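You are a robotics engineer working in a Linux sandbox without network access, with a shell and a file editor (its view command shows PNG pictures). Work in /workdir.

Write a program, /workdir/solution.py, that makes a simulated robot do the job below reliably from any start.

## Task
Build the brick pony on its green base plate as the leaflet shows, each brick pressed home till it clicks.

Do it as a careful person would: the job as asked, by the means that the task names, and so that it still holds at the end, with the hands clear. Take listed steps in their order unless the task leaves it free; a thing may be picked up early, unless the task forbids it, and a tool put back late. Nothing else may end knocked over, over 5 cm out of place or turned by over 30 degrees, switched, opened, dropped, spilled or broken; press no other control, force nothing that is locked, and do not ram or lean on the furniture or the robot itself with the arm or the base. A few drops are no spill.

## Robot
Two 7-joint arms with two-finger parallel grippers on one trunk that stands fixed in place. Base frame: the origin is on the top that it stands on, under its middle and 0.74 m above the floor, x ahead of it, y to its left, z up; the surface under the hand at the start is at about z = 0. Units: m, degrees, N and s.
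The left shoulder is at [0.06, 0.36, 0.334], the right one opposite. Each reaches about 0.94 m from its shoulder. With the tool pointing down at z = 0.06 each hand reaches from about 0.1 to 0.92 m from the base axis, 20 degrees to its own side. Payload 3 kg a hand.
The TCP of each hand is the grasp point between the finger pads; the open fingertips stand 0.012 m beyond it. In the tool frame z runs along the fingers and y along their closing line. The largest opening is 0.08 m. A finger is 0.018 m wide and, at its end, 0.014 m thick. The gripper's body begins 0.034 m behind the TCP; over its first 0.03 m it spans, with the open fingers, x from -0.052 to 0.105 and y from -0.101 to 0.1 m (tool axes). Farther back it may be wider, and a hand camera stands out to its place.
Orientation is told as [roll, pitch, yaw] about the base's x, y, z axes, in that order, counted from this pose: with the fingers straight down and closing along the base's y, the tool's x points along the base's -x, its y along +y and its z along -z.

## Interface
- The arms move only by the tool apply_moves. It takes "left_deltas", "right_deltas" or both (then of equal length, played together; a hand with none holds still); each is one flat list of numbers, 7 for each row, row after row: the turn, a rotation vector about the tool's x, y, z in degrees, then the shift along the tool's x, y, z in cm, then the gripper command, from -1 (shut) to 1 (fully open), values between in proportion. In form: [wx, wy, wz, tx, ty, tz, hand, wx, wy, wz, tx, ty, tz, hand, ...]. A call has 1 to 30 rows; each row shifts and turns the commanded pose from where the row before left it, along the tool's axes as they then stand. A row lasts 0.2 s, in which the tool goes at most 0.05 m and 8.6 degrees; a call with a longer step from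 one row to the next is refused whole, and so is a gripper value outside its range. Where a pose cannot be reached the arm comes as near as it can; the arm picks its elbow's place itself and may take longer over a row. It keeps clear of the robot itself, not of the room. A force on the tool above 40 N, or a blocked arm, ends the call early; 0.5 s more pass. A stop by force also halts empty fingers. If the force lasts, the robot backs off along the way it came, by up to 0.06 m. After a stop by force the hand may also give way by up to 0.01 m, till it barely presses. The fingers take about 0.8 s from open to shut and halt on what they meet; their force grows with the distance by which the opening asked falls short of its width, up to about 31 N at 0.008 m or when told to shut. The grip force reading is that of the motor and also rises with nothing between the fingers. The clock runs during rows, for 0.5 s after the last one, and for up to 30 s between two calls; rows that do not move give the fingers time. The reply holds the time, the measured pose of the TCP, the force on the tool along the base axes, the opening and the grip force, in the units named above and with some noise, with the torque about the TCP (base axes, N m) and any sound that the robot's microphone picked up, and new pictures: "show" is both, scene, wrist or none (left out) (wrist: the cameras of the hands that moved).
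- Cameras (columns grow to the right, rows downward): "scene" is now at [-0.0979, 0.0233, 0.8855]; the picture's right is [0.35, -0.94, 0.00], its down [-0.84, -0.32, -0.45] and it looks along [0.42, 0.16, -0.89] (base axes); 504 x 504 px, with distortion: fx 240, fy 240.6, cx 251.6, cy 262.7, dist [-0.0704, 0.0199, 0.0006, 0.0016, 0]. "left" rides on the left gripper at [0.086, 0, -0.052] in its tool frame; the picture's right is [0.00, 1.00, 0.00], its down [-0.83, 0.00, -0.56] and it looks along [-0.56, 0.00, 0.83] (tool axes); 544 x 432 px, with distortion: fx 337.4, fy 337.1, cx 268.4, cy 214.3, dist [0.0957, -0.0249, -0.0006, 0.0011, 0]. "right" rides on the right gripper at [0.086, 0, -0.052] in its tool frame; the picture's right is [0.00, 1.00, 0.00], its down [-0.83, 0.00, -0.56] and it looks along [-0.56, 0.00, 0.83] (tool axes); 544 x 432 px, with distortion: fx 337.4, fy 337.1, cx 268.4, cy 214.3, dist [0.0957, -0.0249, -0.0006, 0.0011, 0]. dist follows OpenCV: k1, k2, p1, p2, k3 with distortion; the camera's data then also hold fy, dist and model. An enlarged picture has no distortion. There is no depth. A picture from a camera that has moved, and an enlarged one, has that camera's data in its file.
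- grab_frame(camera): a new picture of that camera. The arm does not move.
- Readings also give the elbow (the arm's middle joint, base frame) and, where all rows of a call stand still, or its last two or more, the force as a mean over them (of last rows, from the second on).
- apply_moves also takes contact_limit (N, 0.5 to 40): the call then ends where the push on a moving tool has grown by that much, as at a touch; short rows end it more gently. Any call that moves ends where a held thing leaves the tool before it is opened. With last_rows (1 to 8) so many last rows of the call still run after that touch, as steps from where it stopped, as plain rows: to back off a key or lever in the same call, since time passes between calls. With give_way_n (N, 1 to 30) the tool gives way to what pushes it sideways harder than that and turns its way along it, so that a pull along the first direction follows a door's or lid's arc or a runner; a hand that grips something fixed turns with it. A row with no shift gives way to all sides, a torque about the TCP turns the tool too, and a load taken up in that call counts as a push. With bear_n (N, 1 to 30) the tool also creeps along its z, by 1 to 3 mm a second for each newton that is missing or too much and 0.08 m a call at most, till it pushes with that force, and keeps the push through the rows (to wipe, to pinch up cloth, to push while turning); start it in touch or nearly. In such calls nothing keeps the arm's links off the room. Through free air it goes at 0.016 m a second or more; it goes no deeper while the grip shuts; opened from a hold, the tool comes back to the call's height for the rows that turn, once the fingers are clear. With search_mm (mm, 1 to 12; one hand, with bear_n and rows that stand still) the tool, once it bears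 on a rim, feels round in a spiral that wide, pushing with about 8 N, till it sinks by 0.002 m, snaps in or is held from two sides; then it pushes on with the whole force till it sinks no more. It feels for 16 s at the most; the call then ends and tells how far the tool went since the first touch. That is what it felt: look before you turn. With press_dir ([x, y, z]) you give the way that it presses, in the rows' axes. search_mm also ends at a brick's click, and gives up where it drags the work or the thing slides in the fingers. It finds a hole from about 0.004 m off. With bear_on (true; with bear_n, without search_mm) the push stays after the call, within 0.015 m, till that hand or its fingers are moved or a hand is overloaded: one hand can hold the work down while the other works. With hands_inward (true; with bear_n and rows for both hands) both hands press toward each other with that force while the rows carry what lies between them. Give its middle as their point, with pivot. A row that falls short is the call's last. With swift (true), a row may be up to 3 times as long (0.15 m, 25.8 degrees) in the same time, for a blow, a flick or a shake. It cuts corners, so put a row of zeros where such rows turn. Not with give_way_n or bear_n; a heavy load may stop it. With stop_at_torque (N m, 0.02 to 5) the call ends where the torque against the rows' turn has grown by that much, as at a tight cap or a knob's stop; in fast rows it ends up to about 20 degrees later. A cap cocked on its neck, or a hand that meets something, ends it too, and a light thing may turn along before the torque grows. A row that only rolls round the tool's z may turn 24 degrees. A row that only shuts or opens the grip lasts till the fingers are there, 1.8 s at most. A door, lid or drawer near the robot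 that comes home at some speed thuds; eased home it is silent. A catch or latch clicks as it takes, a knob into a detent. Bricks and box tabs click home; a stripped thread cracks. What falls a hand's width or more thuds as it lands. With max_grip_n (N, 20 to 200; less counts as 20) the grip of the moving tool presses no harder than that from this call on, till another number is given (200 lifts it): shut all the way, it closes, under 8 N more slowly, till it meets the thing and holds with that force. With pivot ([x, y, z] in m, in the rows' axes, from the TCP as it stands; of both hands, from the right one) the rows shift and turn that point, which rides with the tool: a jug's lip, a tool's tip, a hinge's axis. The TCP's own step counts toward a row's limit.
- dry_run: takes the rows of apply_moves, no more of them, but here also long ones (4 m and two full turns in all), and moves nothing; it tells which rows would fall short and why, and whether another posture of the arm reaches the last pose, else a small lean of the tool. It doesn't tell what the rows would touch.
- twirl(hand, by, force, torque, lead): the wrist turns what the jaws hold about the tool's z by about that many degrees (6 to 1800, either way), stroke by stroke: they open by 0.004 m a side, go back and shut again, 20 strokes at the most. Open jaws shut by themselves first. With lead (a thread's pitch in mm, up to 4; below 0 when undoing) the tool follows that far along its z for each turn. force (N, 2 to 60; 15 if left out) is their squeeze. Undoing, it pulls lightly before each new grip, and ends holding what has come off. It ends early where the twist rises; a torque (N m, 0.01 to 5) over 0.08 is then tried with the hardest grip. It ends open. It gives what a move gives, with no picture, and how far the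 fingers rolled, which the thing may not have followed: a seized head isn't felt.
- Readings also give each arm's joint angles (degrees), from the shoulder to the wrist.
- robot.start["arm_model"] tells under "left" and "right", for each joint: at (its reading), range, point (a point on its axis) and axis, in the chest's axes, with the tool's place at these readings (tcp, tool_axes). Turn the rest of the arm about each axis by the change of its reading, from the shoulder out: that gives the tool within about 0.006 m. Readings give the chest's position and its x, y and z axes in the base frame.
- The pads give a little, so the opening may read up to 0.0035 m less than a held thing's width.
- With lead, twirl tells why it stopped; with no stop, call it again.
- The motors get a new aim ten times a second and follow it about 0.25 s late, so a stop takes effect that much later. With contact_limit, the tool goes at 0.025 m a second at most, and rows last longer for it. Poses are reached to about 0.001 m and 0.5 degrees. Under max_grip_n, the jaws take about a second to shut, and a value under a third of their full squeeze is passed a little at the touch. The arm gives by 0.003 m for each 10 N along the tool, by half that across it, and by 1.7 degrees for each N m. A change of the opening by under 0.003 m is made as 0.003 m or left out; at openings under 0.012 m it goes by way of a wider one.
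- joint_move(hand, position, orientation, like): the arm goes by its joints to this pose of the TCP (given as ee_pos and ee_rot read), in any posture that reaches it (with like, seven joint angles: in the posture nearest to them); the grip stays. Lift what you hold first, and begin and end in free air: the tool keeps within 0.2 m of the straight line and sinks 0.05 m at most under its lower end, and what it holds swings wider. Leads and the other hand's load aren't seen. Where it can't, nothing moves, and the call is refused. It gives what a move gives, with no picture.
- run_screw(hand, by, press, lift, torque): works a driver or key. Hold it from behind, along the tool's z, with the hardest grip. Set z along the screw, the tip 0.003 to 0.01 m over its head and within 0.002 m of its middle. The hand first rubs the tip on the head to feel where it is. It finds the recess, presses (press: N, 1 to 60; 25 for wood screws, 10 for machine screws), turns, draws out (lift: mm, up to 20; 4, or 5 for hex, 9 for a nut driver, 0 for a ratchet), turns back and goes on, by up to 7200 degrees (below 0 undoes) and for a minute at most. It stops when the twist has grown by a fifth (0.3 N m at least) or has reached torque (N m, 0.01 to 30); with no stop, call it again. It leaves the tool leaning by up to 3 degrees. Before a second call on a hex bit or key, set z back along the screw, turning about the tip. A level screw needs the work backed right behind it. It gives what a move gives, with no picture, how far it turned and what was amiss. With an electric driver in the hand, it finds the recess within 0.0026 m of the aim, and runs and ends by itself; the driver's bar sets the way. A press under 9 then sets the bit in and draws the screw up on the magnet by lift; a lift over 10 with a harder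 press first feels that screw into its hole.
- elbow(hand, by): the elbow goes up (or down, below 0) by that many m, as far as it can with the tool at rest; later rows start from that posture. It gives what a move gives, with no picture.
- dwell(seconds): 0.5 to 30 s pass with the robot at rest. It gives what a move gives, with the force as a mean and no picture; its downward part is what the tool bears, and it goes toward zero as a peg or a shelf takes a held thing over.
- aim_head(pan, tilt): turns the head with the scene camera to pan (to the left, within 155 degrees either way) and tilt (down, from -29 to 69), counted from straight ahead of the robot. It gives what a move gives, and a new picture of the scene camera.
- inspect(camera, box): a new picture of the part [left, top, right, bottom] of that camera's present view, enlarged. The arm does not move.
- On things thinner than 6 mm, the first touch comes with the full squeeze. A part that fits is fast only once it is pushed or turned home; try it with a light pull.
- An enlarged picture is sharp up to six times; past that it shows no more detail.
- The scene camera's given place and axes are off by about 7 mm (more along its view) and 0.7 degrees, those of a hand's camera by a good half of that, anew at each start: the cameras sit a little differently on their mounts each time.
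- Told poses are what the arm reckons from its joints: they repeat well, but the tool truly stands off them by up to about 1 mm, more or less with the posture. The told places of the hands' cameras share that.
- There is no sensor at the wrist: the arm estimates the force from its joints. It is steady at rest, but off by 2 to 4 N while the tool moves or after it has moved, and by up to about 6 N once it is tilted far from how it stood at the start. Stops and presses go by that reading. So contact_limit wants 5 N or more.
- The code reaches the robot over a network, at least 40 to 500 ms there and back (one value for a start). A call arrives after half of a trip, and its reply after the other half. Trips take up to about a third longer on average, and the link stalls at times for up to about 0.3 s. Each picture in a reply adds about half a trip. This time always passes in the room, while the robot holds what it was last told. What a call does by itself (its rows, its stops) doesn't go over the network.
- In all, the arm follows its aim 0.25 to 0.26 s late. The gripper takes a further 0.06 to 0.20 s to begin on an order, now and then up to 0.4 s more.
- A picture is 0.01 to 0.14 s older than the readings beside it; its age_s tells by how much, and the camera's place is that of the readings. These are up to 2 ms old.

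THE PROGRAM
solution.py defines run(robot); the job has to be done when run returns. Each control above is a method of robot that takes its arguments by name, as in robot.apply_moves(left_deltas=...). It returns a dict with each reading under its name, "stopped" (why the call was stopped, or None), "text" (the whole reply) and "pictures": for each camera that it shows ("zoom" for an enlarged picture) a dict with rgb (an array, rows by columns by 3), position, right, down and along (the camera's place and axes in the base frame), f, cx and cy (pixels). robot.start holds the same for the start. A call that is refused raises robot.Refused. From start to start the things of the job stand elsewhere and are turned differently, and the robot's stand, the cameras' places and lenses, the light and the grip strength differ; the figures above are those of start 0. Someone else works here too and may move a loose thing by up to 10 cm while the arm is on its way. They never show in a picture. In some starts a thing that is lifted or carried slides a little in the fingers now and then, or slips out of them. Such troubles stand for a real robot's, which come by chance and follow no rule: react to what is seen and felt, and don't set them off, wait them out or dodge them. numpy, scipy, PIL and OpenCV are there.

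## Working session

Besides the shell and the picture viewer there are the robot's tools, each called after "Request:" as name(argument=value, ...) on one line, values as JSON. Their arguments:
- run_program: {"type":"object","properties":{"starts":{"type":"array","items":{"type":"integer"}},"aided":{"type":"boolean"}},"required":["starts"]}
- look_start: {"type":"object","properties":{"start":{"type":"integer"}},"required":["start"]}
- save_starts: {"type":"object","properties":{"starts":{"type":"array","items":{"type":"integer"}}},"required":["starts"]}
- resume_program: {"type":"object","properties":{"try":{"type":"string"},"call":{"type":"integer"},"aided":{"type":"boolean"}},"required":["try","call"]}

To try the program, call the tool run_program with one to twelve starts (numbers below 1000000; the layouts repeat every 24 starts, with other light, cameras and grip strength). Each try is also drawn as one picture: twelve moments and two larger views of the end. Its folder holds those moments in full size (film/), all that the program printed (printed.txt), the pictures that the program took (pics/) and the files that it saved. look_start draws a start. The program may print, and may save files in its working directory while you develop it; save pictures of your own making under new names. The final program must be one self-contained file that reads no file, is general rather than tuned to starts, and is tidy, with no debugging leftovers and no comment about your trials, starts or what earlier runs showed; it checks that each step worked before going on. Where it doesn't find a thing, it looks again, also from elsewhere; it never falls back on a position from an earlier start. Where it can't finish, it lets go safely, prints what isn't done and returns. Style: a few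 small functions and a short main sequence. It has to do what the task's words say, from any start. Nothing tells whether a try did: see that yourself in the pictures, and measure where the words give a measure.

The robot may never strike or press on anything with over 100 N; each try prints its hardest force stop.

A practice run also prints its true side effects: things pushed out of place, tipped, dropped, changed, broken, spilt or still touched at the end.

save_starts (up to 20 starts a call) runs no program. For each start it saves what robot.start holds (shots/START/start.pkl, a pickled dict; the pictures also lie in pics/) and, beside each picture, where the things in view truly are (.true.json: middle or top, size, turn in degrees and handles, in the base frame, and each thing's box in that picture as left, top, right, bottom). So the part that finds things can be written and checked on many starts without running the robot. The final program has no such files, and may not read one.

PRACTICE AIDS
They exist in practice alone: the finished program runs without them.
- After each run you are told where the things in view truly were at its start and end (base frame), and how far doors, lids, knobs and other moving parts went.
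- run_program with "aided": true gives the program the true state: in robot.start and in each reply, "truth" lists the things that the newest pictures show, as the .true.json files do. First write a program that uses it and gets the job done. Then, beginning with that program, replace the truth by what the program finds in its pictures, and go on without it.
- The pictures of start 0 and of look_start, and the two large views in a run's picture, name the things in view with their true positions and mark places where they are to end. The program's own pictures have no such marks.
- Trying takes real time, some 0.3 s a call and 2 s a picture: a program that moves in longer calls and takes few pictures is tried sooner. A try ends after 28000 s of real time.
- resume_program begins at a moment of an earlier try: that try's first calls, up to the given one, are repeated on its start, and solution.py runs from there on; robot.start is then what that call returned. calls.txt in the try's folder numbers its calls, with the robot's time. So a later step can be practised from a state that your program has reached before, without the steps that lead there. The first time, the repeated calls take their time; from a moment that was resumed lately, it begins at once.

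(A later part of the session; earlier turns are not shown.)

```bash
cd /workdir && cat p_plan.py p_bench.py && cat resume.py x1.py p_test.py ed.py
```

```text
# ---------------------------------------------------------------- the leaflet's steps

@dataclass(eq=False)
class Step:
    colour: str
    shape: str
    slot: np.ndarray
    force: float
    hold: float


def step(colour, shape, column, row, level, studs=4, hold=0.0, turn=0):
    """Column and row are those of the piece's middle; hold shifts the grip along it, over the studs that take it."""
    return Step(colour, shape, pose(((column - 4.5) * PITCH, (row - 2.5) * PITCH, FLAT + level * BRICK), turn), 4 + 3.4 * studs, hold)


STEPS = [step("red", "round", 0.5, 4.5, 0), step("orange", "round", 8.5, 0.5, 0),
         step("brown", "2x2", 2.5, 2.5, 0), step("brown", "2x2", 6.5, 2.5, 0),
         step("white", "2x2", 2.5, 2.5, 1), step("white", "2x2", 6.5, 2.5, 1),
         step("white", "2x6", 4.5, 2.5, 2, studs=8),
         step("white", "2x3", 2, 2.5, 3, hold=0.007), step("blue", "2x2", 4.5, 2.5, 3), step("white", "2x2", 6.5, 2.5, 3),
         step("pink", "slope", 0.5, 2.5, 4, studs=2, hold=-0.006, turn=180), step("yellow", "tile", 4.5, 2.5, 4),
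         step("white", "2x2", 6.5, 2.5, 4),
         step("white", "2x3", 7, 2.5, 5, hold=-0.007),
         step("white", "1x2", 7, 2.5, 6, studs=2), step("pink", "slope", 5.5, 2.5, 6, studs=2, hold=-0.006, turn=180),
         step("white", "slope", 8.5, 2.5, 6, studs=2, hold=-0.006),
         step("pink", "plate", 6.5, 2.5, 7),
         step("white", "peg", 7, 2, 7 + 1 / 3, studs=1), step("white", "peg", 7, 3, 7 + 1 / 3, studs=1)]
LEGS = STEPS[2:4]


# ---------------------------------------------------------------- reach and clearance

def post(x, y, radius, height):
    return prism(np.array([x, y, 0]), radius, radius, height, True)


# Balls (x, y, z, radius) that cover the hand: its body, the camera, the box across from it and the flange.
HAND = np.array([(0, y, z, 0.021) for y in np.linspace(-0.083, 0.083, 7) for z in (0.054, 0.088)]
                + [(x, y, 0.038, 0.004) for x in (-0.014, 0.014) for y in np.linspace(-0.095, 0.095, 11)]
                + [(-0.096, 0, 0.066, 0.019), (-0.06, 0, 0.083, 0.012), (0.036, 0, 0.062, 0.021)]
                + [(0.05, y, z, 0.002) for y in (-0.016, 0, 0.016) for z in (0.046, 0.078)]
                + [(0, 0, z, 0.047) for z in (0.14, 0.18, 0.22)] + [(0, y, 0.135, 0.028) for y in (-0.065, 0.075)])
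FIXTURES = [post(0, 0, 0.05, 0.05), post(0, 0, 0.042, 0.13), post(0, 0, 0.022, 1.0)] + [
    solid for y in (-0.36, 0.36) for solid in (post(0.06, y, 0.06, 0.39), post(0.06, y, 0.072, 0.05),
                                               prism(np.array([-0.02, y, 0]), 0.075, 0.075, 0.1),
                                               prism(np.array([-0.015, y, 0]), 0.08, 0.095, 0.02))]
WALL = prism(np.array([1.0, 0, 0]), 0.28, 2, 2)
TABLE = prism(np.array([0, 0, -1.0]), 2, 2, 1)
# The room that the robot's controller keeps free round its own columns.
COLUMNS = [post(0.06, y, 0.1, 0.39) for y in (-0.36, 0.36)] + [post(0, 0, 0.024, 1.0)]


def fingers(opening):
    outline = [(0, -0.011), (0.007, -0.011), (0.013, -0.011), (0, 0), (0.014, 0), (0.016, 0.012), (0.025, 0.025)]
    return np.array([(x, sign * (opening / 2 + y), z, 0.001) for x in (-0.008, 0, 0.008) for sign in (-1, 1) for y, z in outline])


def placed(hands, balls):
    centres = balls[:, :3] @ hands[:, :3, :3].transpose(0, 2, 1) + hands[:, None, :3, 3]
    return np.dstack([centres, np.tile(balls[:, 3], (len(hands), 1))])


def room(balls, solids):
    """For each set of balls, the least gap to any of the solids."""
    gaps = np.ones(balls.shape[:2])
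    for planes in solids:
        gaps = np.minimum(gaps, (balls[..., :3] @ planes[:, :3].T + planes[:, 3]).max(2) - balls[..., 3])
    return gaps.min(1)


def apart(balls, others):
    gaps = norm(balls[:, :, None, :3] - others[:, None, :, :3], axis=3) - balls[:, :, None, 3] - others[:, None, :, 3]
    return gaps.min((1, 2))


def arm_balls(chain, joints):
    """Balls that cover the arm, from the shoulder (the first three) to the hand."""
    hands, points, axes = chain.forward(joints)
    shoulder, elbow, wrist = points[:, 1], points[:, 3], points[:, 5]
    centres = [shoulder + t * axes[:, 1] for t in (-0.065, 0, 0.065)] + [elbow + t * axes[:, 3] for t in (-0.055, 0.055)]
    centres += [shoulder + t * (points[:, 2] - shoulder) for t in (0.35, 0.7)]
    centres += [wrist + t * axes[:, 4] * np.sign(((elbow - wrist) * axes[:, 4]).sum(1))[:, None] for t in (0.3, 0.22, 0.14, 0.07)]
    centres += [wrist, wrist + 0.065 * axes[:, 5], wrist - 0.065 * axes[:, 5]]
    links = np.dstack([np.stack(centres, 1), np.full((len(joints), len(centres)), 0.055)])
    return np.concatenate([links, placed(hands, HAND)], 1)


def solid(shape, T):
    """A piece with its studs as one solid."""
    form, nx, ny, height = SHAPES[shape]
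    return prism(np.zeros(3), nx * PITCH / 2, ny * PITCH / 2, height + STUD_H * (form != "tile"), form == "round") @ inv(T)


def corners(shape, T):
    """Points on a piece's outline and its middle, as balls."""
    points = apply(T, np.r_[MODELS[shape].points[::4], [[0, 0, SHAPES[shape].height / 2]]])
    return np.c_[points, np.zeros(len(points))]


# ---------------------------------------------------------------- the bench and the ways across it

Route = namedtuple("Route", "lack clear height detour postures")


def backed(hands, distance=0.05):
    return hands @ pose((0, 0, distance))


def raised(hands, height):
    return pose((0, 0, height)) @ hands


class Bench:
    """What is known of the work: the leaflet, the plate, the steps done and the loose pieces."""

    def __init__(self, robot):
        self.robot, self.sounds = robot, Counter()
        self.arms = [Arm(robot, side, self.sounds) for side in ("left", "right")]
        self.leaflet, self.scene_error = None, np.eye(4)
        self.plate, self.plate_known = None, False
        self.done, self.loose, self.upset, self.failed, self.at_rest = [], [], set(), [], {}
        self.dice = np.random.default_rng(0)
        for arm in self.arms:
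            parked = self.parking(arm)[None]
            self.at_rest[arm.sign] = arm_balls(arm.chain, arm.chain.solve(parked, arm.natural(parked))[0])

    @property
    def upright(self):
        """The wall, the leaflet and another that may stand to the left of the pieces; at first, all the room that they may take up."""
        if self.leaflet is None:
            return [WALL, prism(np.array([0.65, 0, 0]), 0.2, 0.9, 0.25)]
        beside = max([0.39] + [piece.pose[1, 3] for piece in self.loose]) + 0.27
        return [WALL] + [LEAFLET.solids[0] @ inv(T) for T in (self.leaflet, pose((0.53, beside, 0)))]

    def unclicked(self):
        """How many joints of the steps done have not been heard to click, or have popped since."""
        return len(self.done) + self.sounds["pop"] - self.sounds["click"]

    def height(self):
        return self.done[-1].slot[2, 3] if self.done else 0

    def pony(self):
        return joined([MODELS["base"]] + [moved(MODELS[step.shape], step.slot) for step in self.done])

    def parts(self, but=None, steps=None):
        """The shapes and poses of the loose pieces, the plate and the steps done, or those given."""
        parts = [(piece.shape, piece.pose) for piece in self.loose if piece is not but]
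        if self.plate is not None:
            parts += [("base", self.plate)] + [(step.shape, self.plate @ step.slot) for step in steps or self.done]
        return parts

    def things(self, but=None, steps=None):
        return [solid(*part) for part in self.parts(but, steps)]

    def parking(self, arm):
        return pose((0.15, arm.sign * 0.7, 0.38), arm.sign * 75)

    def clearances(self, arm, joints, things, opening, load=np.zeros((0, 4))):
        """For each posture, with the other arm parked: the room to spare from the things around, and from the robot itself."""
        balls = arm_balls(arm.chain, joints)
        outer = np.concatenate([balls[:, 7:], placed(arm.chain.forward(joints)[0], np.r_[fingers(opening), load])], 1)
        around = [room(outer, FIXTURES) - 0.004, room(outer, self.upright) - 0.012, room(outer[:, 4:], things) - 0.002,
                  np.sign(room(balls, [TABLE]) - 0.001)]
        itself = [room(balls[:, 7:], COLUMNS), apart(balls[:, 11:], balls[:, :3]) - 0.025, apart(balls, self.at_rest[-arm.sign]) - 0.05,
                  0.3 * abs(joints[:, None] - arm.chain.limits).min((1, 2)) - 0.018]
        return np.array([np.min(around, 0), np.min(itself, 0) / 3])

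    def reach(self, arm, hands, things=(), opening=0.04, back=(0.05, 0.02, 0)):
        """For each pose of the hand: the least slack on the way in to it, and the posture where that way begins."""
        best, postures = np.full(len(hands), -1.0), arm.natural(hands)
        for swing in (0, 35, -35):
            todo = np.flatnonzero(best < 0)
            if not len(todo):
                break
            seed = arm.natural(hands[todo], swing)
            joints, slack, way = seed, np.ones(len(todo)), []
            for distance in back:
                joints, miss = arm.chain.solve(backed(hands[todo], distance), joints, 8 if way else 20)
                easy = (miss < 0.001) & (abs(joints - seed)[:, [2, 4, 6]] < 1.1).all(1) & (joints[:, 3] > 0.75)
                slack[~easy] = -1
                alive = slack >= 0
                if alive.any():
                    slack[alive] = np.minimum(slack[alive], self.clearances(arm, joints[alive], things, opening).min(0))
                way.append(joints)
            best[todo], postures[todo] = slack * (0.5 if swing else 1), way[0]
        return best, postures

    def route(self, arm, joints, height, detour):
        """Postures that rise to that height, swing over and come down to the given one. The detour shifts the swing's ends and middle."""
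        level = np.linspace(arm.joints, joints, int(np.clip(abs(joints - arm.joints).max() / 0.12, 5, 20)))
        hands = arm.chain.forward(level)[0]
        hands[:, 2, 3] = np.maximum(hands[:, 2, 3], height)
        hands[:, 0, 3] -= np.maximum(0, backed(hands, 0.25)[:, 0, 3] - 0.58)
        hands[:, :3, 3] += np.transpose([np.interp(np.linspace(0, 2, len(hands)), (0, 1, 2), shifts) for shifts in detour.T])
        level = arm.chain.solve(hands, level)[0]
        return np.r_[np.linspace(arm.joints, level[0], 5)[:-1], level, np.linspace(level[-1], joints, 5)[1:]]

    def rate(self, arm, joints, height, detour, caution):
        """A route, rated by how much it lacks of the room that it should keep; near its ends it needs no more than they have."""
        route = self.route(arm, joints, height, detour)
        fine = np.insert(route, range(1, len(route)), (route[1:] + route[:-1]) / 2, 0)
        load = corners(arm.load.shape, arm.load.pose) if arm.load else np.zeros((0, 4))
        spare = self.clearances(arm, fine, self.things() + [TABLE], arm.gap, load)
        at = arm.chain.forward(fine)[0][:, :3, 3]
        wanted = np.minimum(*(spare[:, [end]] + [[0.2], [0.03]] * norm(at - at[end], axis=1) for end in (0, -1)))
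        lack = np.minimum(wanted, [[0.025], [caution]]) - spare
        risk = (np.minimum(wanted, 0) - spare)[0].max()
        return Route((np.maximum(lack * [[1], [3]] - 0.002, 0) ** 2).sum() + max(risk - 0.002, 0), risk < 0.002, height, detour, route)

    def travel(self, arm, goal, joints=None):
        """Take the hand to a pose, over whatever is in the way."""
        for other in self.arms:
            if other is not arm and not other.parked:
                self.park(other)
        self.fly(arm, goal, joints)

    def park(self, arm):
        self.fly(arm, self.parking(arm))
        arm.parked = True

    def find_route(self, arm, joints, caution):
        """The lowest route that is clear, or else a detour, found by trial and error."""
        routes = []
        for height in np.arange(0.07 if self.plate_known else 0.23, 0.36, 0.04):
            routes.append(self.rate(arm, joints, height, np.zeros((3, 3)), caution))
            if routes[-1].lack < 1e-5:
                break
        route = min(routes, key=lambda route: route.lack)
        for _ in range(100):
            if route.clear and route.lack < 1e-4:
                break
            change = self.dice.normal(0, 0.06, (3, 3)) * (self.dice.random((3, 1)) < 0.6) * self.dice.random()
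            route = min(route, self.rate(arm, joints, route.height, route.detour + change, caution), key=lambda route: route.lack)
        if _: log("fly", arm.side, mm(arm.chain.forward(joints[None])[0][0]), "trials", _, "lack %.4f" % route.lack ** 0.5, route.clear, "h %.2f" % route.height, route.detour.ravel())
        return route

    def fly(self, arm, goal, joints=None):
        """Go to a pose. Where no way leads there, try again from halfway back along the way that the arm came."""
        if joints is None:
            joints = arm.chain.solve(goal[None], arm.natural(goal[None]))[0][0]
        for caution in (0.008, 0.013, 0.018):
            route = self.find_route(arm, joints, caution)
            way = list(arm.chain.forward(route.postures[1:-1])[0]) + [goal]
            if route.clear and arm.can_follow(way):
                arm.parked, arm.way_back = False, []
                arm.move(*way)
                arm.raise_elbow(joints)
                if abs(arm.joints - joints).max() > 1.2: log("posture", arm.side, np.degrees(arm.joints), np.degrees(joints))
                arm.way_back = way[:len(way) // 2 - 1:-1]
                return
            if arm.way_back and not arm.parked and norm((arm.way_back[0] - arm.pose)[:3, 3]) < 0.03:
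                log("fly", "back")
                arm.move(*arm.way_back)
        raise Trouble(f"the {arm.side} arm finds no clear way")
"""python resume.py RUN K NDONE UNCLICKED exp.py : builds solution.py that restores the bench of picture K and runs experiment(bench)"""
import sys,pickle,os,numpy as np
from tools import load
run,k,ndone,unclicked,exp=sys.argv[1],int(sys.argv[2]),int(sys.argv[3]),int(sys.argv[4]),sys.argv[5]
os.system('sh build.sh')
get=lambda k: pickle.load(open(f'runs/{run}/k{k:03d}.pkl','rb'))
d=get(k); cams={}
for j in range(k,0,-1):
    e=get(j)
    if 'side' in e: cams.setdefault(e['side'],e['camera'].tolist())
    if len(cams)==2: break
s=load(int(run.split('start')[1])%24)
st=dict(arm_model=s['arm_model'],cams=cams,plate=d['plate'].tolist(),leaflet=d['leaflet'].tolist(),loose=[(c,h,T.tolist(),float(sc)) for c,h,T,sc in d['loose']],
        load=d.get('load') and (d['load'][0],d['load'][1].tolist()))
open('solution.py','a').write(f'''

ST={st!r}
class Wrap:
    def __init__(s, robot):
        s._r = robot; pic = dict(position=[0,0,0], right=[1,0,0], down=[0,1,0], along=[0,0,1])
        s.start = dict(robot.dwell(seconds=0.5), arm_model=ST["arm_model"], pictures=dict(left=pic, right=pic))
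    def __getattr__(s, name): return getattr(s._r, name)
def run(robot):
    global note_leaflet, scene_picture
    note_leaflet = scene_picture = lambda *a: None
    bench = Bench(Wrap(robot)); BENCH.append(bench)
    bench.plate, bench.leaflet, bench.plate_known = np.array(ST["plate"]), np.array(ST["leaflet"]), True
    bench.loose = [Found(c, h, np.array(T), sc) for c, h, T, sc in ST["loose"]]
    bench.done = STEPS[:{ndone}]; bench.sounds["click"] = {ndone}; bench.sounds["pop"] = {unclicked}
    for arm in bench.arms:
        arm.camera = np.array(ST["cams"][arm.side]); arm.parked = norm((arm.pose - bench.parking(arm))[:3, 3]) < 0.02
    experiment(bench)
'''+open(exp).read())
def side_look(bench, z=0.11, turns=(90, -90)):
    for turn in turns:
        point = apply(bench.plate, (0.03, 0, z))
        hands = [pose(point, yaw_of(bench.plate) + turn + more, lean) @ pose((0.0, 0, 0.06)) for lean in (50, 40, 30, 20, 10) for more in (0, 20, -20)]
        for arm, hand, joints in [o for arm in sorted(bench.arms, key=lambda a: a.parked) for o in within_reach(bench, arm, hands)][:1]:
            arm.opening = 0.08
            bench.travel(arm, hand, joints); arm.look(); log("side", mm(hand))
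def poke(bench, column, top, limit, y=0):
    hands = np.array([bench.plate @ pose(((column - 4.5) * PITCH, y, top + 0.012 + 0.004), yaw) for yaw in (0, 180)])
    ways = [(2 * arm.parked + 0.1 * norm(joints - arm.joints), arm, hands[i], joints) for arm in bench.arms
            for i, (slack, joints) in enumerate(zip(*bench.reach(arm, hands, bench.things(), 0, (0.03, 0)))) if slack > 0]
    _, arm, hand, joints = min(ways, key=lambda way: way[0])
    arm.opening = 0
    bench.travel(arm, backed(hand, 0.03), joints); arm.move(hand); rest = arm.force.copy()
    log("poke", column, limit)
    for _ in range(22):
        arm.shift(np.array([0, 0, -0.001]))
        if arm.force[2] - rest[2] > 1.5: log("  ", mm(inv(hand) @ arm.pose)[:3] + [0, 0, 4], arm.force - rest)
        if arm.force[2] - rest[2] > limit or bench.unclicked() <= 0: break
    arm.shift(np.array([0, 0, 0.015])); arm.move(raised(hand, 0.03))
TOP = FLAT + 7 * BRICK + STUD_H
def lean_on(bench, column, top, force, y=0):
    arm = bench.arms[1]
    hand = min((bench.plate @ pose(((column - 4.5) * PITCH, y, top + 0.016), yaw) for yaw in (0, 180)), key=lambda T: abs(yaw_of(inv(T) @ arm.pose)))
    arm.opening = 0
    bench.travel(arm, backed(hand, 0.03)); arm.move(hand); rest = arm.force.copy()
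    while arm.force[2] - rest[2] < 3.5: arm.shift(np.array([0, 0, -0.001]))
    log("lean", column, force, mm(inv(hand) @ arm.pose)[:3] + [0, 0, 4], arm.force - rest, rest)
    for f in force:
        if bench.unclicked() > 0:
            arm.send([STILL] * 12, bear_n=f, give_way_n=1)
            log("  ", f, mm(inv(hand) @ arm.pose) + [0, 0, 4, 0, 0, 0], arm.force - rest, bench.unclicked())
    arm.shift(np.array([0, 0, 0.015])); arm.move(raised(hand, 0.03))


_mount, _mend, DROPPED = mount, mend, set()
_dice = np.random.default_rng()
def mount(bench, arm, step):
    i = STEPS.index(step)
    if i in DROPS and i not in DROPPED:
        DROPPED.add(i)
        x, y = _dice.uniform(-0.07, 0.07), _dice.choice([-1, 1]) * _dice.uniform(0.02, 0.05)
        if _dice.random() < 0.3: x, y = step.slot[:2, 3] + _dice.uniform(-0.008, 0.008, 2)
        goal = bench.plate @ pose((x, y, bench.height() + 0.035 + _dice.uniform(0, 0.02))) @ pose(yaw=yaw_of(step.slot) + _dice.uniform(-25, 25))
        bench.travel(arm, goal @ inv(arm.load.pose))
        log("DROP", i, step.colour, step.shape, "%.3f %.3f" % (x, y))
        arm.load = None
        arm.grip(0.06)
        raise Trouble("dropped for a test")
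    return _mount(bench, arm, step)
def mend(bench):
    fake = len(bench.done) in POPS
    bench.sounds["pop"] += fake
    try: return _mend(bench)
    finally: bench.sounds["pop"] -= fake
DROPS, POPS = (1, 2, 4, 6, 7, 10, 11, 14, 17, 18), (7, 17)
def edit(path, *pairs):
    s=open(path).read()
    for a,b in zip(pairs[::2],pairs[1::2]):
        assert s.count(a)==1,(path,s.count(a),a[:70])
        s=s.replace(a,b)
    open(path,'w').write(s)
def between(path, start, end, new):
    s=open(path).read(); i=s.index(start); j=s.index(end,i) if end else len(s)
    open(path,'w').write(s[:i]+new+s[j:])
```

```bash
cd /workdir && cat p_vision.py
```

```text
import contextlib
import copy
import itertools
import re
from collections import Counter, defaultdict, namedtuple
from dataclasses import dataclass, replace

import cv2
import numpy as np
from scipy import ndimage
from scipy.spatial import cKDTree
from scipy.spatial.transform import Rotation

PITCH, BRICK, FLAT = 0.016, 0.0192, 0.0064
STUD_H, STUD_R, HOLE_R, PLAY, LIP, RIM = 0.0041, 0.00466, 0.00285, 0.0002, 0.0068, 0.0032

Shape = namedtuple("Shape", "form nx ny height")
# Points along edges, with the normal of the surface where that is round, and the solids that hide edges.
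Model = namedtuple("Model", "points tangents normals solids")


def pose(position=(0, 0, 0), yaw=0.0, pitch=0.0, roll=0.0):
    T = np.eye(4)
    T[:3, :3] = Rotation.from_euler("xyz", [roll, pitch, yaw], degrees=True).as_matrix()
    T[:3, 3] = position
    return T


def nudge(step):
    """The pose of a shift (m) and a rotation vector (rad)."""
    T = pose(step[:3])
    T[:3, :3] = Rotation.from_rotvec(step[3:]).as_matrix()
    return T


def twist(T):
    return np.r_[T[:3, 3], Rotation.from_matrix(T[:3, :3]).as_rotvec()]


def apply(T, points):
    return np.asarray(points) @ T[:3, :3].T + T[:3, 3]


def yaw_of(T):
    return np.degrees(np.arctan2(T[1, 0], T[0, 0]))


inv, norm = np.linalg.inv, np.linalg.norm


def circle(centre, radius, count):
    a = (np.arange(count) + 0.5) * 2 * np.pi / count
    out = np.c_[np.cos(a), np.sin(a), 0 * a]
    return np.asarray(centre) + radius * out, np.cross([0, 0, 1], out), 0 * out


def segment(a, b, spacing=0.002, normal=(0, 0, 0)):
    a, b = np.asarray(a, float), np.asarray(b, float)
    count = max(1, int(norm(b - a) / spacing))
    along = (np.arange(count)[:, None] + 1) / (count + 1)
    return a + along * (b - a), np.tile((b - a) / norm(b - a), (count, 1)), np.tile(normal, (count, 1))


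def prism(centre, hx, hy, height, round_=False):
    """An upright convex solid as 18 planes (normal, offset); inside is where all are negative."""
    a = np.arange(16) * np.pi / 8
    normals = np.r_[np.c_[np.cos(a), np.sin(a), 0 * a], [[0, 0, 1], [0, 0, -1]]]
    reach = np.full(16, hx) if round_ else hx * abs(np.cos(a)) + hy * abs(np.sin(a))
    return np.c_[normals, -np.r_[reach, height, 0] - normals @ centre]


def studs(shape):
    columns = {"tile": 0, "slope": 1}.get(shape.form, shape.nx)
    return [np.array([(i - (shape.nx - 1) / 2) * PITCH, (j - (shape.ny - 1) / 2) * PITCH, shape.height])
            for i in range(columns) for j in range(shape.ny)]


def model_of(edges, solids=np.zeros((0, 18, 4))):
    return Model(*(np.concatenate(part) for part in zip(*edges)), np.array(solids))


def polygon(corners, spacing=0.002):
    return [segment(a, b, spacing) for a, b in zip(corners, corners[1:] + corners[:1])]


def shape_model(shape):
    hx, hy, h = shape.nx * PITCH / 2 - PLAY, shape.ny * PITCH / 2 - PLAY, shape.height
    solids = [prism(np.zeros(3), hx, hy, h)]
    if shape.form == "round":
        edges = [circle((0, 0, z), hx - 0.00025, 24 * shape.nx) for z in (0, h)]
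        solids = [prism(np.zeros(3), hx - 0.0004, hy, h, True)]
    else:
        side = [(-hx, 0), (hx, 0), (hx, h), (-hx, h)]
        if shape.form == "slope":
            side[2:3] = [(hx, LIP), (0, h)]
            solids[0][2] = np.array([h - LIP, 0, hx, -hx * h]) / np.hypot(h - LIP, hx)
        edges = [segment((x, -hy, z), (x, hy, z)) for x, z in side]
        edges += [edge for y in (-hy, hy) for edge in polygon([(x, y, z) for x, z in side])]
    for foot in studs(shape):
        edges += [circle(foot + [0, 0, STUD_H], radius, 12) for radius in (STUD_R, HOLE_R)]
        solids.append(prism(foot, STUD_R, STUD_R, STUD_H, True))
    return model_of(edges, solids)


def underside(shape):
    """The edges of the walls and tubes in a piece's open bottom."""
    hx, hy = shape.nx * PITCH / 2 - RIM, shape.ny * PITCH / 2 - RIM
    walls = polygon([(-hx, -hy, 0), (hx, -hy, 0), (hx, hy, 0), (-hx, hy, 0)])
    tubes = [circle(((i - shape.nx / 2) * PITCH, 0, 0), radius, 16) for i in range(1, shape.nx) for radius in (0.0048, 0.0065)]
    return model_of(tubes + ([circle((0, 0, 0), hx, 16 * shape.nx)] if shape.form == "round" else walls))


def flanks(shape):
    """Lines up the round sides of a piece and its studs; each shows where the line of sight grazes it."""
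    cylinders = [(foot, STUD_R, STUD_H) for foot in studs(shape)]
    cylinders += [(0, shape.nx * PITCH / 2 - 0.00045, shape.height)] * (shape.form == "round")
    return [model_of([segment(foot + radius * out, foot + radius * out + [0, 0, height], 0.0015, out)
                      for out in circle((0, 0, 0), 1, 24)[0]]) for foot, radius, height in cylinders]


def part_of(model, keep):
    return Model(*(values[keep] for values in model[:3]), model.solids)


def moved(model, T):
    return Model(apply(T, model.points), model.tangents @ T[:3, :3].T, model.normals @ T[:3, :3].T, model.solids @ inv(T))


def joined(models):
    return Model(*(np.concatenate(part) for part in zip(*models)))


def in_sight(points, eye, solids):
    """Which of the points no solid hides from the eye."""
    seen = np.ones(len(points), bool)
    points = np.c_[points, np.ones(len(points))]
    for planes in solids:
        start, end = points @ planes.T + 0.0002, planes @ np.r_[eye, 1] + 0.0002
        cut = start / (start - end + 1e-12)
        enter, leave = np.where(start > end, cut, 0).max(1), np.where(start < end, cut, 1).min(1)
        seen &= enter >= leave
    return seen


def camera_of(picture):
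    camera = pose(picture["position"])
    camera[:3, :3] = Rotation.from_matrix(np.c_[picture["right"], picture["down"], picture["along"]]).as_matrix()
    return camera


class View:
    """A picture with its camera, and the strength and direction of its edges."""

    def __init__(self, picture, camera, blockers=(), faintest=0.0):
        self.camera, self.rgb, self.blockers = camera, picture["rgb"], list(blockers)
        self.K = np.array([[picture["f"], 0, picture["cx"]], [0, picture.get("fy", picture["f"]), picture["cy"]], [0, 0, 1]])
        self.dist = np.array(picture.get("dist", np.zeros(5)), float)
        self.smooth = cv2.GaussianBlur(self.rgb.astype(np.float32), (0, 0), 0.7) + 12
        gx, gy = (cv2.Scharr(np.log(self.smooth), cv2.CV_32F, *axis) / 32 for axis in ((1, 0), (0, 1)))
        xx, yy, xy = (gx * gx).sum(2), (gy * gy).sum(2), (gx * gy).sum(2)
        self.grain = max(faintest, 2.5 * np.sqrt(np.percentile(xx + yy, 40)))
        self.field = np.dstack([xx - yy, 2 * xy]) / (xx + yy + self.grain ** 2)[..., None]

    def project(self, points):
        x, y, z = np.moveaxis(apply(inv(self.camera), points), -1, 0)
        x, y = (np.clip(c / np.maximum(z, 1e-3), -1.3, 1.3) for c in (x, y))
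        k1, k2, p1, p2, k3 = self.dist
        r = x * x + y * y
        gain = 1 + r * (k1 + r * (k2 + r * k3))
        bent = np.stack([x * gain + 2 * p1 * x * y + p2 * (r + 2 * x * x), y * gain + 2 * p2 * x * y + p1 * (r + 2 * y * y)], -1)
        return bent * np.diag(self.K)[:2] + self.K[:2, 2]

    def back(self, pixels, z):
        """Where the rays through these pixels meet the level z."""
        flat = cv2.undistortPoints(np.array(pixels, float).reshape(-1, 1, 2), self.K, self.dist)[:, 0]
        rays = np.c_[flat, np.ones(len(flat))] @ self.camera[:3, :3].T
        return self.camera[:3, 3] + rays * (z - self.camera[2, 3]) / rays[:, 2:]

    def inside(self, pixels, margin=3):
        return ((pixels > margin) & (pixels < np.array(self.rgb.shape[1::-1]) - 1 - margin)).all(-1)

    def edges(self, model, T):
        """The pixels of a model's edge points and the edges' normals there."""
        at = self.project(apply(T, model.points))
        along = self.project(apply(T, model.points + 1e-4 * model.tangents)) - at
        return at, along[:, ::-1] * [1, -1] / (norm(along, axis=1, keepdims=True) + 1e-12)

    def scale(self, point):
        """Pixels for each metre at that point."""
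        return self.K[0, 0] / norm(point - self.camera[:3, 3])


def evidence(field, at, normals):
    """From -1 to 1: how well the picture shows an edge with that normal at each pixel."""
    nx, ny = normals.T
    return (sample(field, at) * np.c_[nx * nx - ny * ny, 2 * nx * ny]).sum(-1) if len(nx) else np.zeros(at.shape[:-1])


def sample(image, pixels):
    pixels = np.asarray(pixels, np.float32)
    flat = pixels.reshape(-1, pixels.shape[-2], 2)
    values = cv2.remap(image, flat, None, cv2.INTER_LINEAR, borderMode=cv2.BORDER_REPLICATE)
    return values.reshape(pixels.shape[:-1] + image.shape[2:])


def visible(view, model, T, blockers=()):
    """The part of a model's edges that the view can show, each spot once. Blockers are solids in the base frame."""
    eye = apply(inv(T), view.camera[:3, 3])
    keep = abs((model.normals * (eye - model.points)).sum(1)) < 0.13 * norm(np.cross(model.tangents, eye - model.points), axis=1)
    keep[keep] = view.inside(view.project(apply(T, model.points[keep])))
    solids = list(model.solids) + [planes @ T for planes in [*blockers, *view.blockers]]
    keep[keep] = in_sight((model.points + 0.0006 * model.normals)[keep], eye, solids)
    rays = (model.points[keep] - eye) / norm(model.points[keep] - eye, axis=1, keepdims=True)
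    doubled = cKDTree(rays).query_pairs(0.0008 / norm(eye), output_type="ndarray")[:, 1]
    return part_of(model, np.delete(np.flatnonzero(keep), doubled))


def nearest_edges(view, at, normals, reach):
    """The distance to the likeliest edge along each normal, and a weight for it."""
    steps = np.arange(-np.ceil(reach) - 1, np.ceil(reach) + 1.1, 0.5)
    profile = sample(view.smooth, at[:, None] + steps[:, None] * normals[:, None])
    profile /= profile.mean(1, keepdims=True)
    slope = norm(profile[:, 2:] - profile[:, :-2], axis=2)
    before, peak, after = slope[:, :-2], slope[:, 1:-1], slope[:, 2:]
    strength = peak / (peak + 2 * view.grain) * (peak >= before) * (peak > after) * (peak > 0.7 * view.grain)
    best = np.arange(len(at)), (strength * np.exp(-(steps[2:-2] / reach) ** 2)).argmax(1)
    vertex = 0.25 * (after - before) / np.maximum(2 * peak - before - after, 1e-9)
    return steps[2:-2][best[1]] + np.clip(vertex[best], -0.5, 0.5), strength[best]


# How far a guess of a pose may be off: along its x, y and z, and about them.
ON_TABLE = np.array([1, 1, 1e-7, 1e-7, 1e-7, 10])
NEARLY_FLAT = np.array([1, 1, 0.002, 0.01, 0.01, 10])


def fit(view, model, T, slack=ON_TABLE, reach=(4, 3, 2, 2, 1.5, 1.5)):
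    """Refine the pose T of a model's visible edges. Slack is how far each of its six numbers may be off."""
    change = np.zeros(6)
    for pixels in reach if len(model.points) > 5 else ():
        at, normals = view.edges(model, T @ nudge(change))
        miss, weight = nearest_edges(view, at, normals, pixels)
        J = np.stack([((view.project(apply(T @ nudge(change + 1e-5 * e), model.points)) - at) * normals).sum(1) / 1e-5
                      for e in np.eye(6)], 1)
        step = np.zeros(6)
        for softness in (1, 0.5, 0.35):
            w = weight / (1 + ((miss - J @ step) / (softness * pixels)) ** 2) ** 2
            step = np.linalg.solve(J.T * w @ J + np.diag(1 / slack ** 2), J.T * w @ miss - change / slack ** 2)
        change += step
    return T @ nudge(change)


def support(view, model, T):
    """The evidence for each of a model's visible edge points."""
    return evidence(view.field, *view.edges(model, T))


def search(view, model, T, radius, turns=(0,), blockers=(), step=0.001):
    """The best pose among level shifts and turns of T."""
    line = np.arange(-round(radius / step), round(radius / step) + 1) * step
    grid = np.array([shift for shift in itertools.product(line, line) if norm(shift) <= radius + 1e-9])
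    field = cv2.GaussianBlur(view.field, (0, 0), max(0.5, 0.5 * step * view.scale(T[:3, 3])))
    best = (-np.inf, T)
    for turn in turns:
        turned = T @ pose(yaw=turn)
        seen = visible(view, model, turned, blockers)
        at, normals = view.edges(seen, turned)
        points = apply(turned, seen.points)
        drift = np.stack([view.project(points + shift) - at for shift in 1e-3 * np.eye(3)[:2]]) / 1e-3
        scores = (evidence(field, at + np.tensordot(grid, drift, 1), normals) - 0.15).sum(1)
        if scores.max() > best[0]:
            best = (scores.max(), pose(np.r_[grid[scores.argmax()], 0]) @ turned)
    return best[1]


def settle(view, model, T, slack=ON_TABLE, blockers=()):
    """Fit a pose that is right within about a millimetre; gives it with the evidence for its edges."""
    wide = max(2.0, 0.0012 * view.scale(T[:3, 3]))
    seen = visible(view, model, T, blockers)
    T = fit(view, seen, T, slack, np.geomspace(wide, max(1.3, 0.4 * wide), 6))
    return T, support(view, seen, T)


def track(view, model, guesses, radius, turns=(0,), slack=ON_TABLE, blockers=()):
    """Look for a model round each guess, till one fits well; gives the best pose and the share of its edges that show."""
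    best = None, 0
    for T in guesses:
        T = search(view, model, T, radius, turns, blockers, max(0.0007, radius / 16))
        T, votes = settle(view, model, settle(view, model, T, slack, blockers)[0], slack, blockers)
        if len(votes) > 15 and votes.mean() > best[1]:
            best = T, votes.mean()
        if best[1] > 0.75:
            break
    return best
```

```bash
cd /workdir; grep -n "=== step 1[4-9]" runs/026_start45/printed.txt | head; 
```

```text
358:[115 1095] === step 14 white 1x2
384:[121 1144] === step 15 pink slope
392:[123 1184] === step 15 pink slope
412:[128 1243] === step 16 white slope
441:[133 1329] === step 17 pink plate
448:[135 1358] === step 17 pink plate
```

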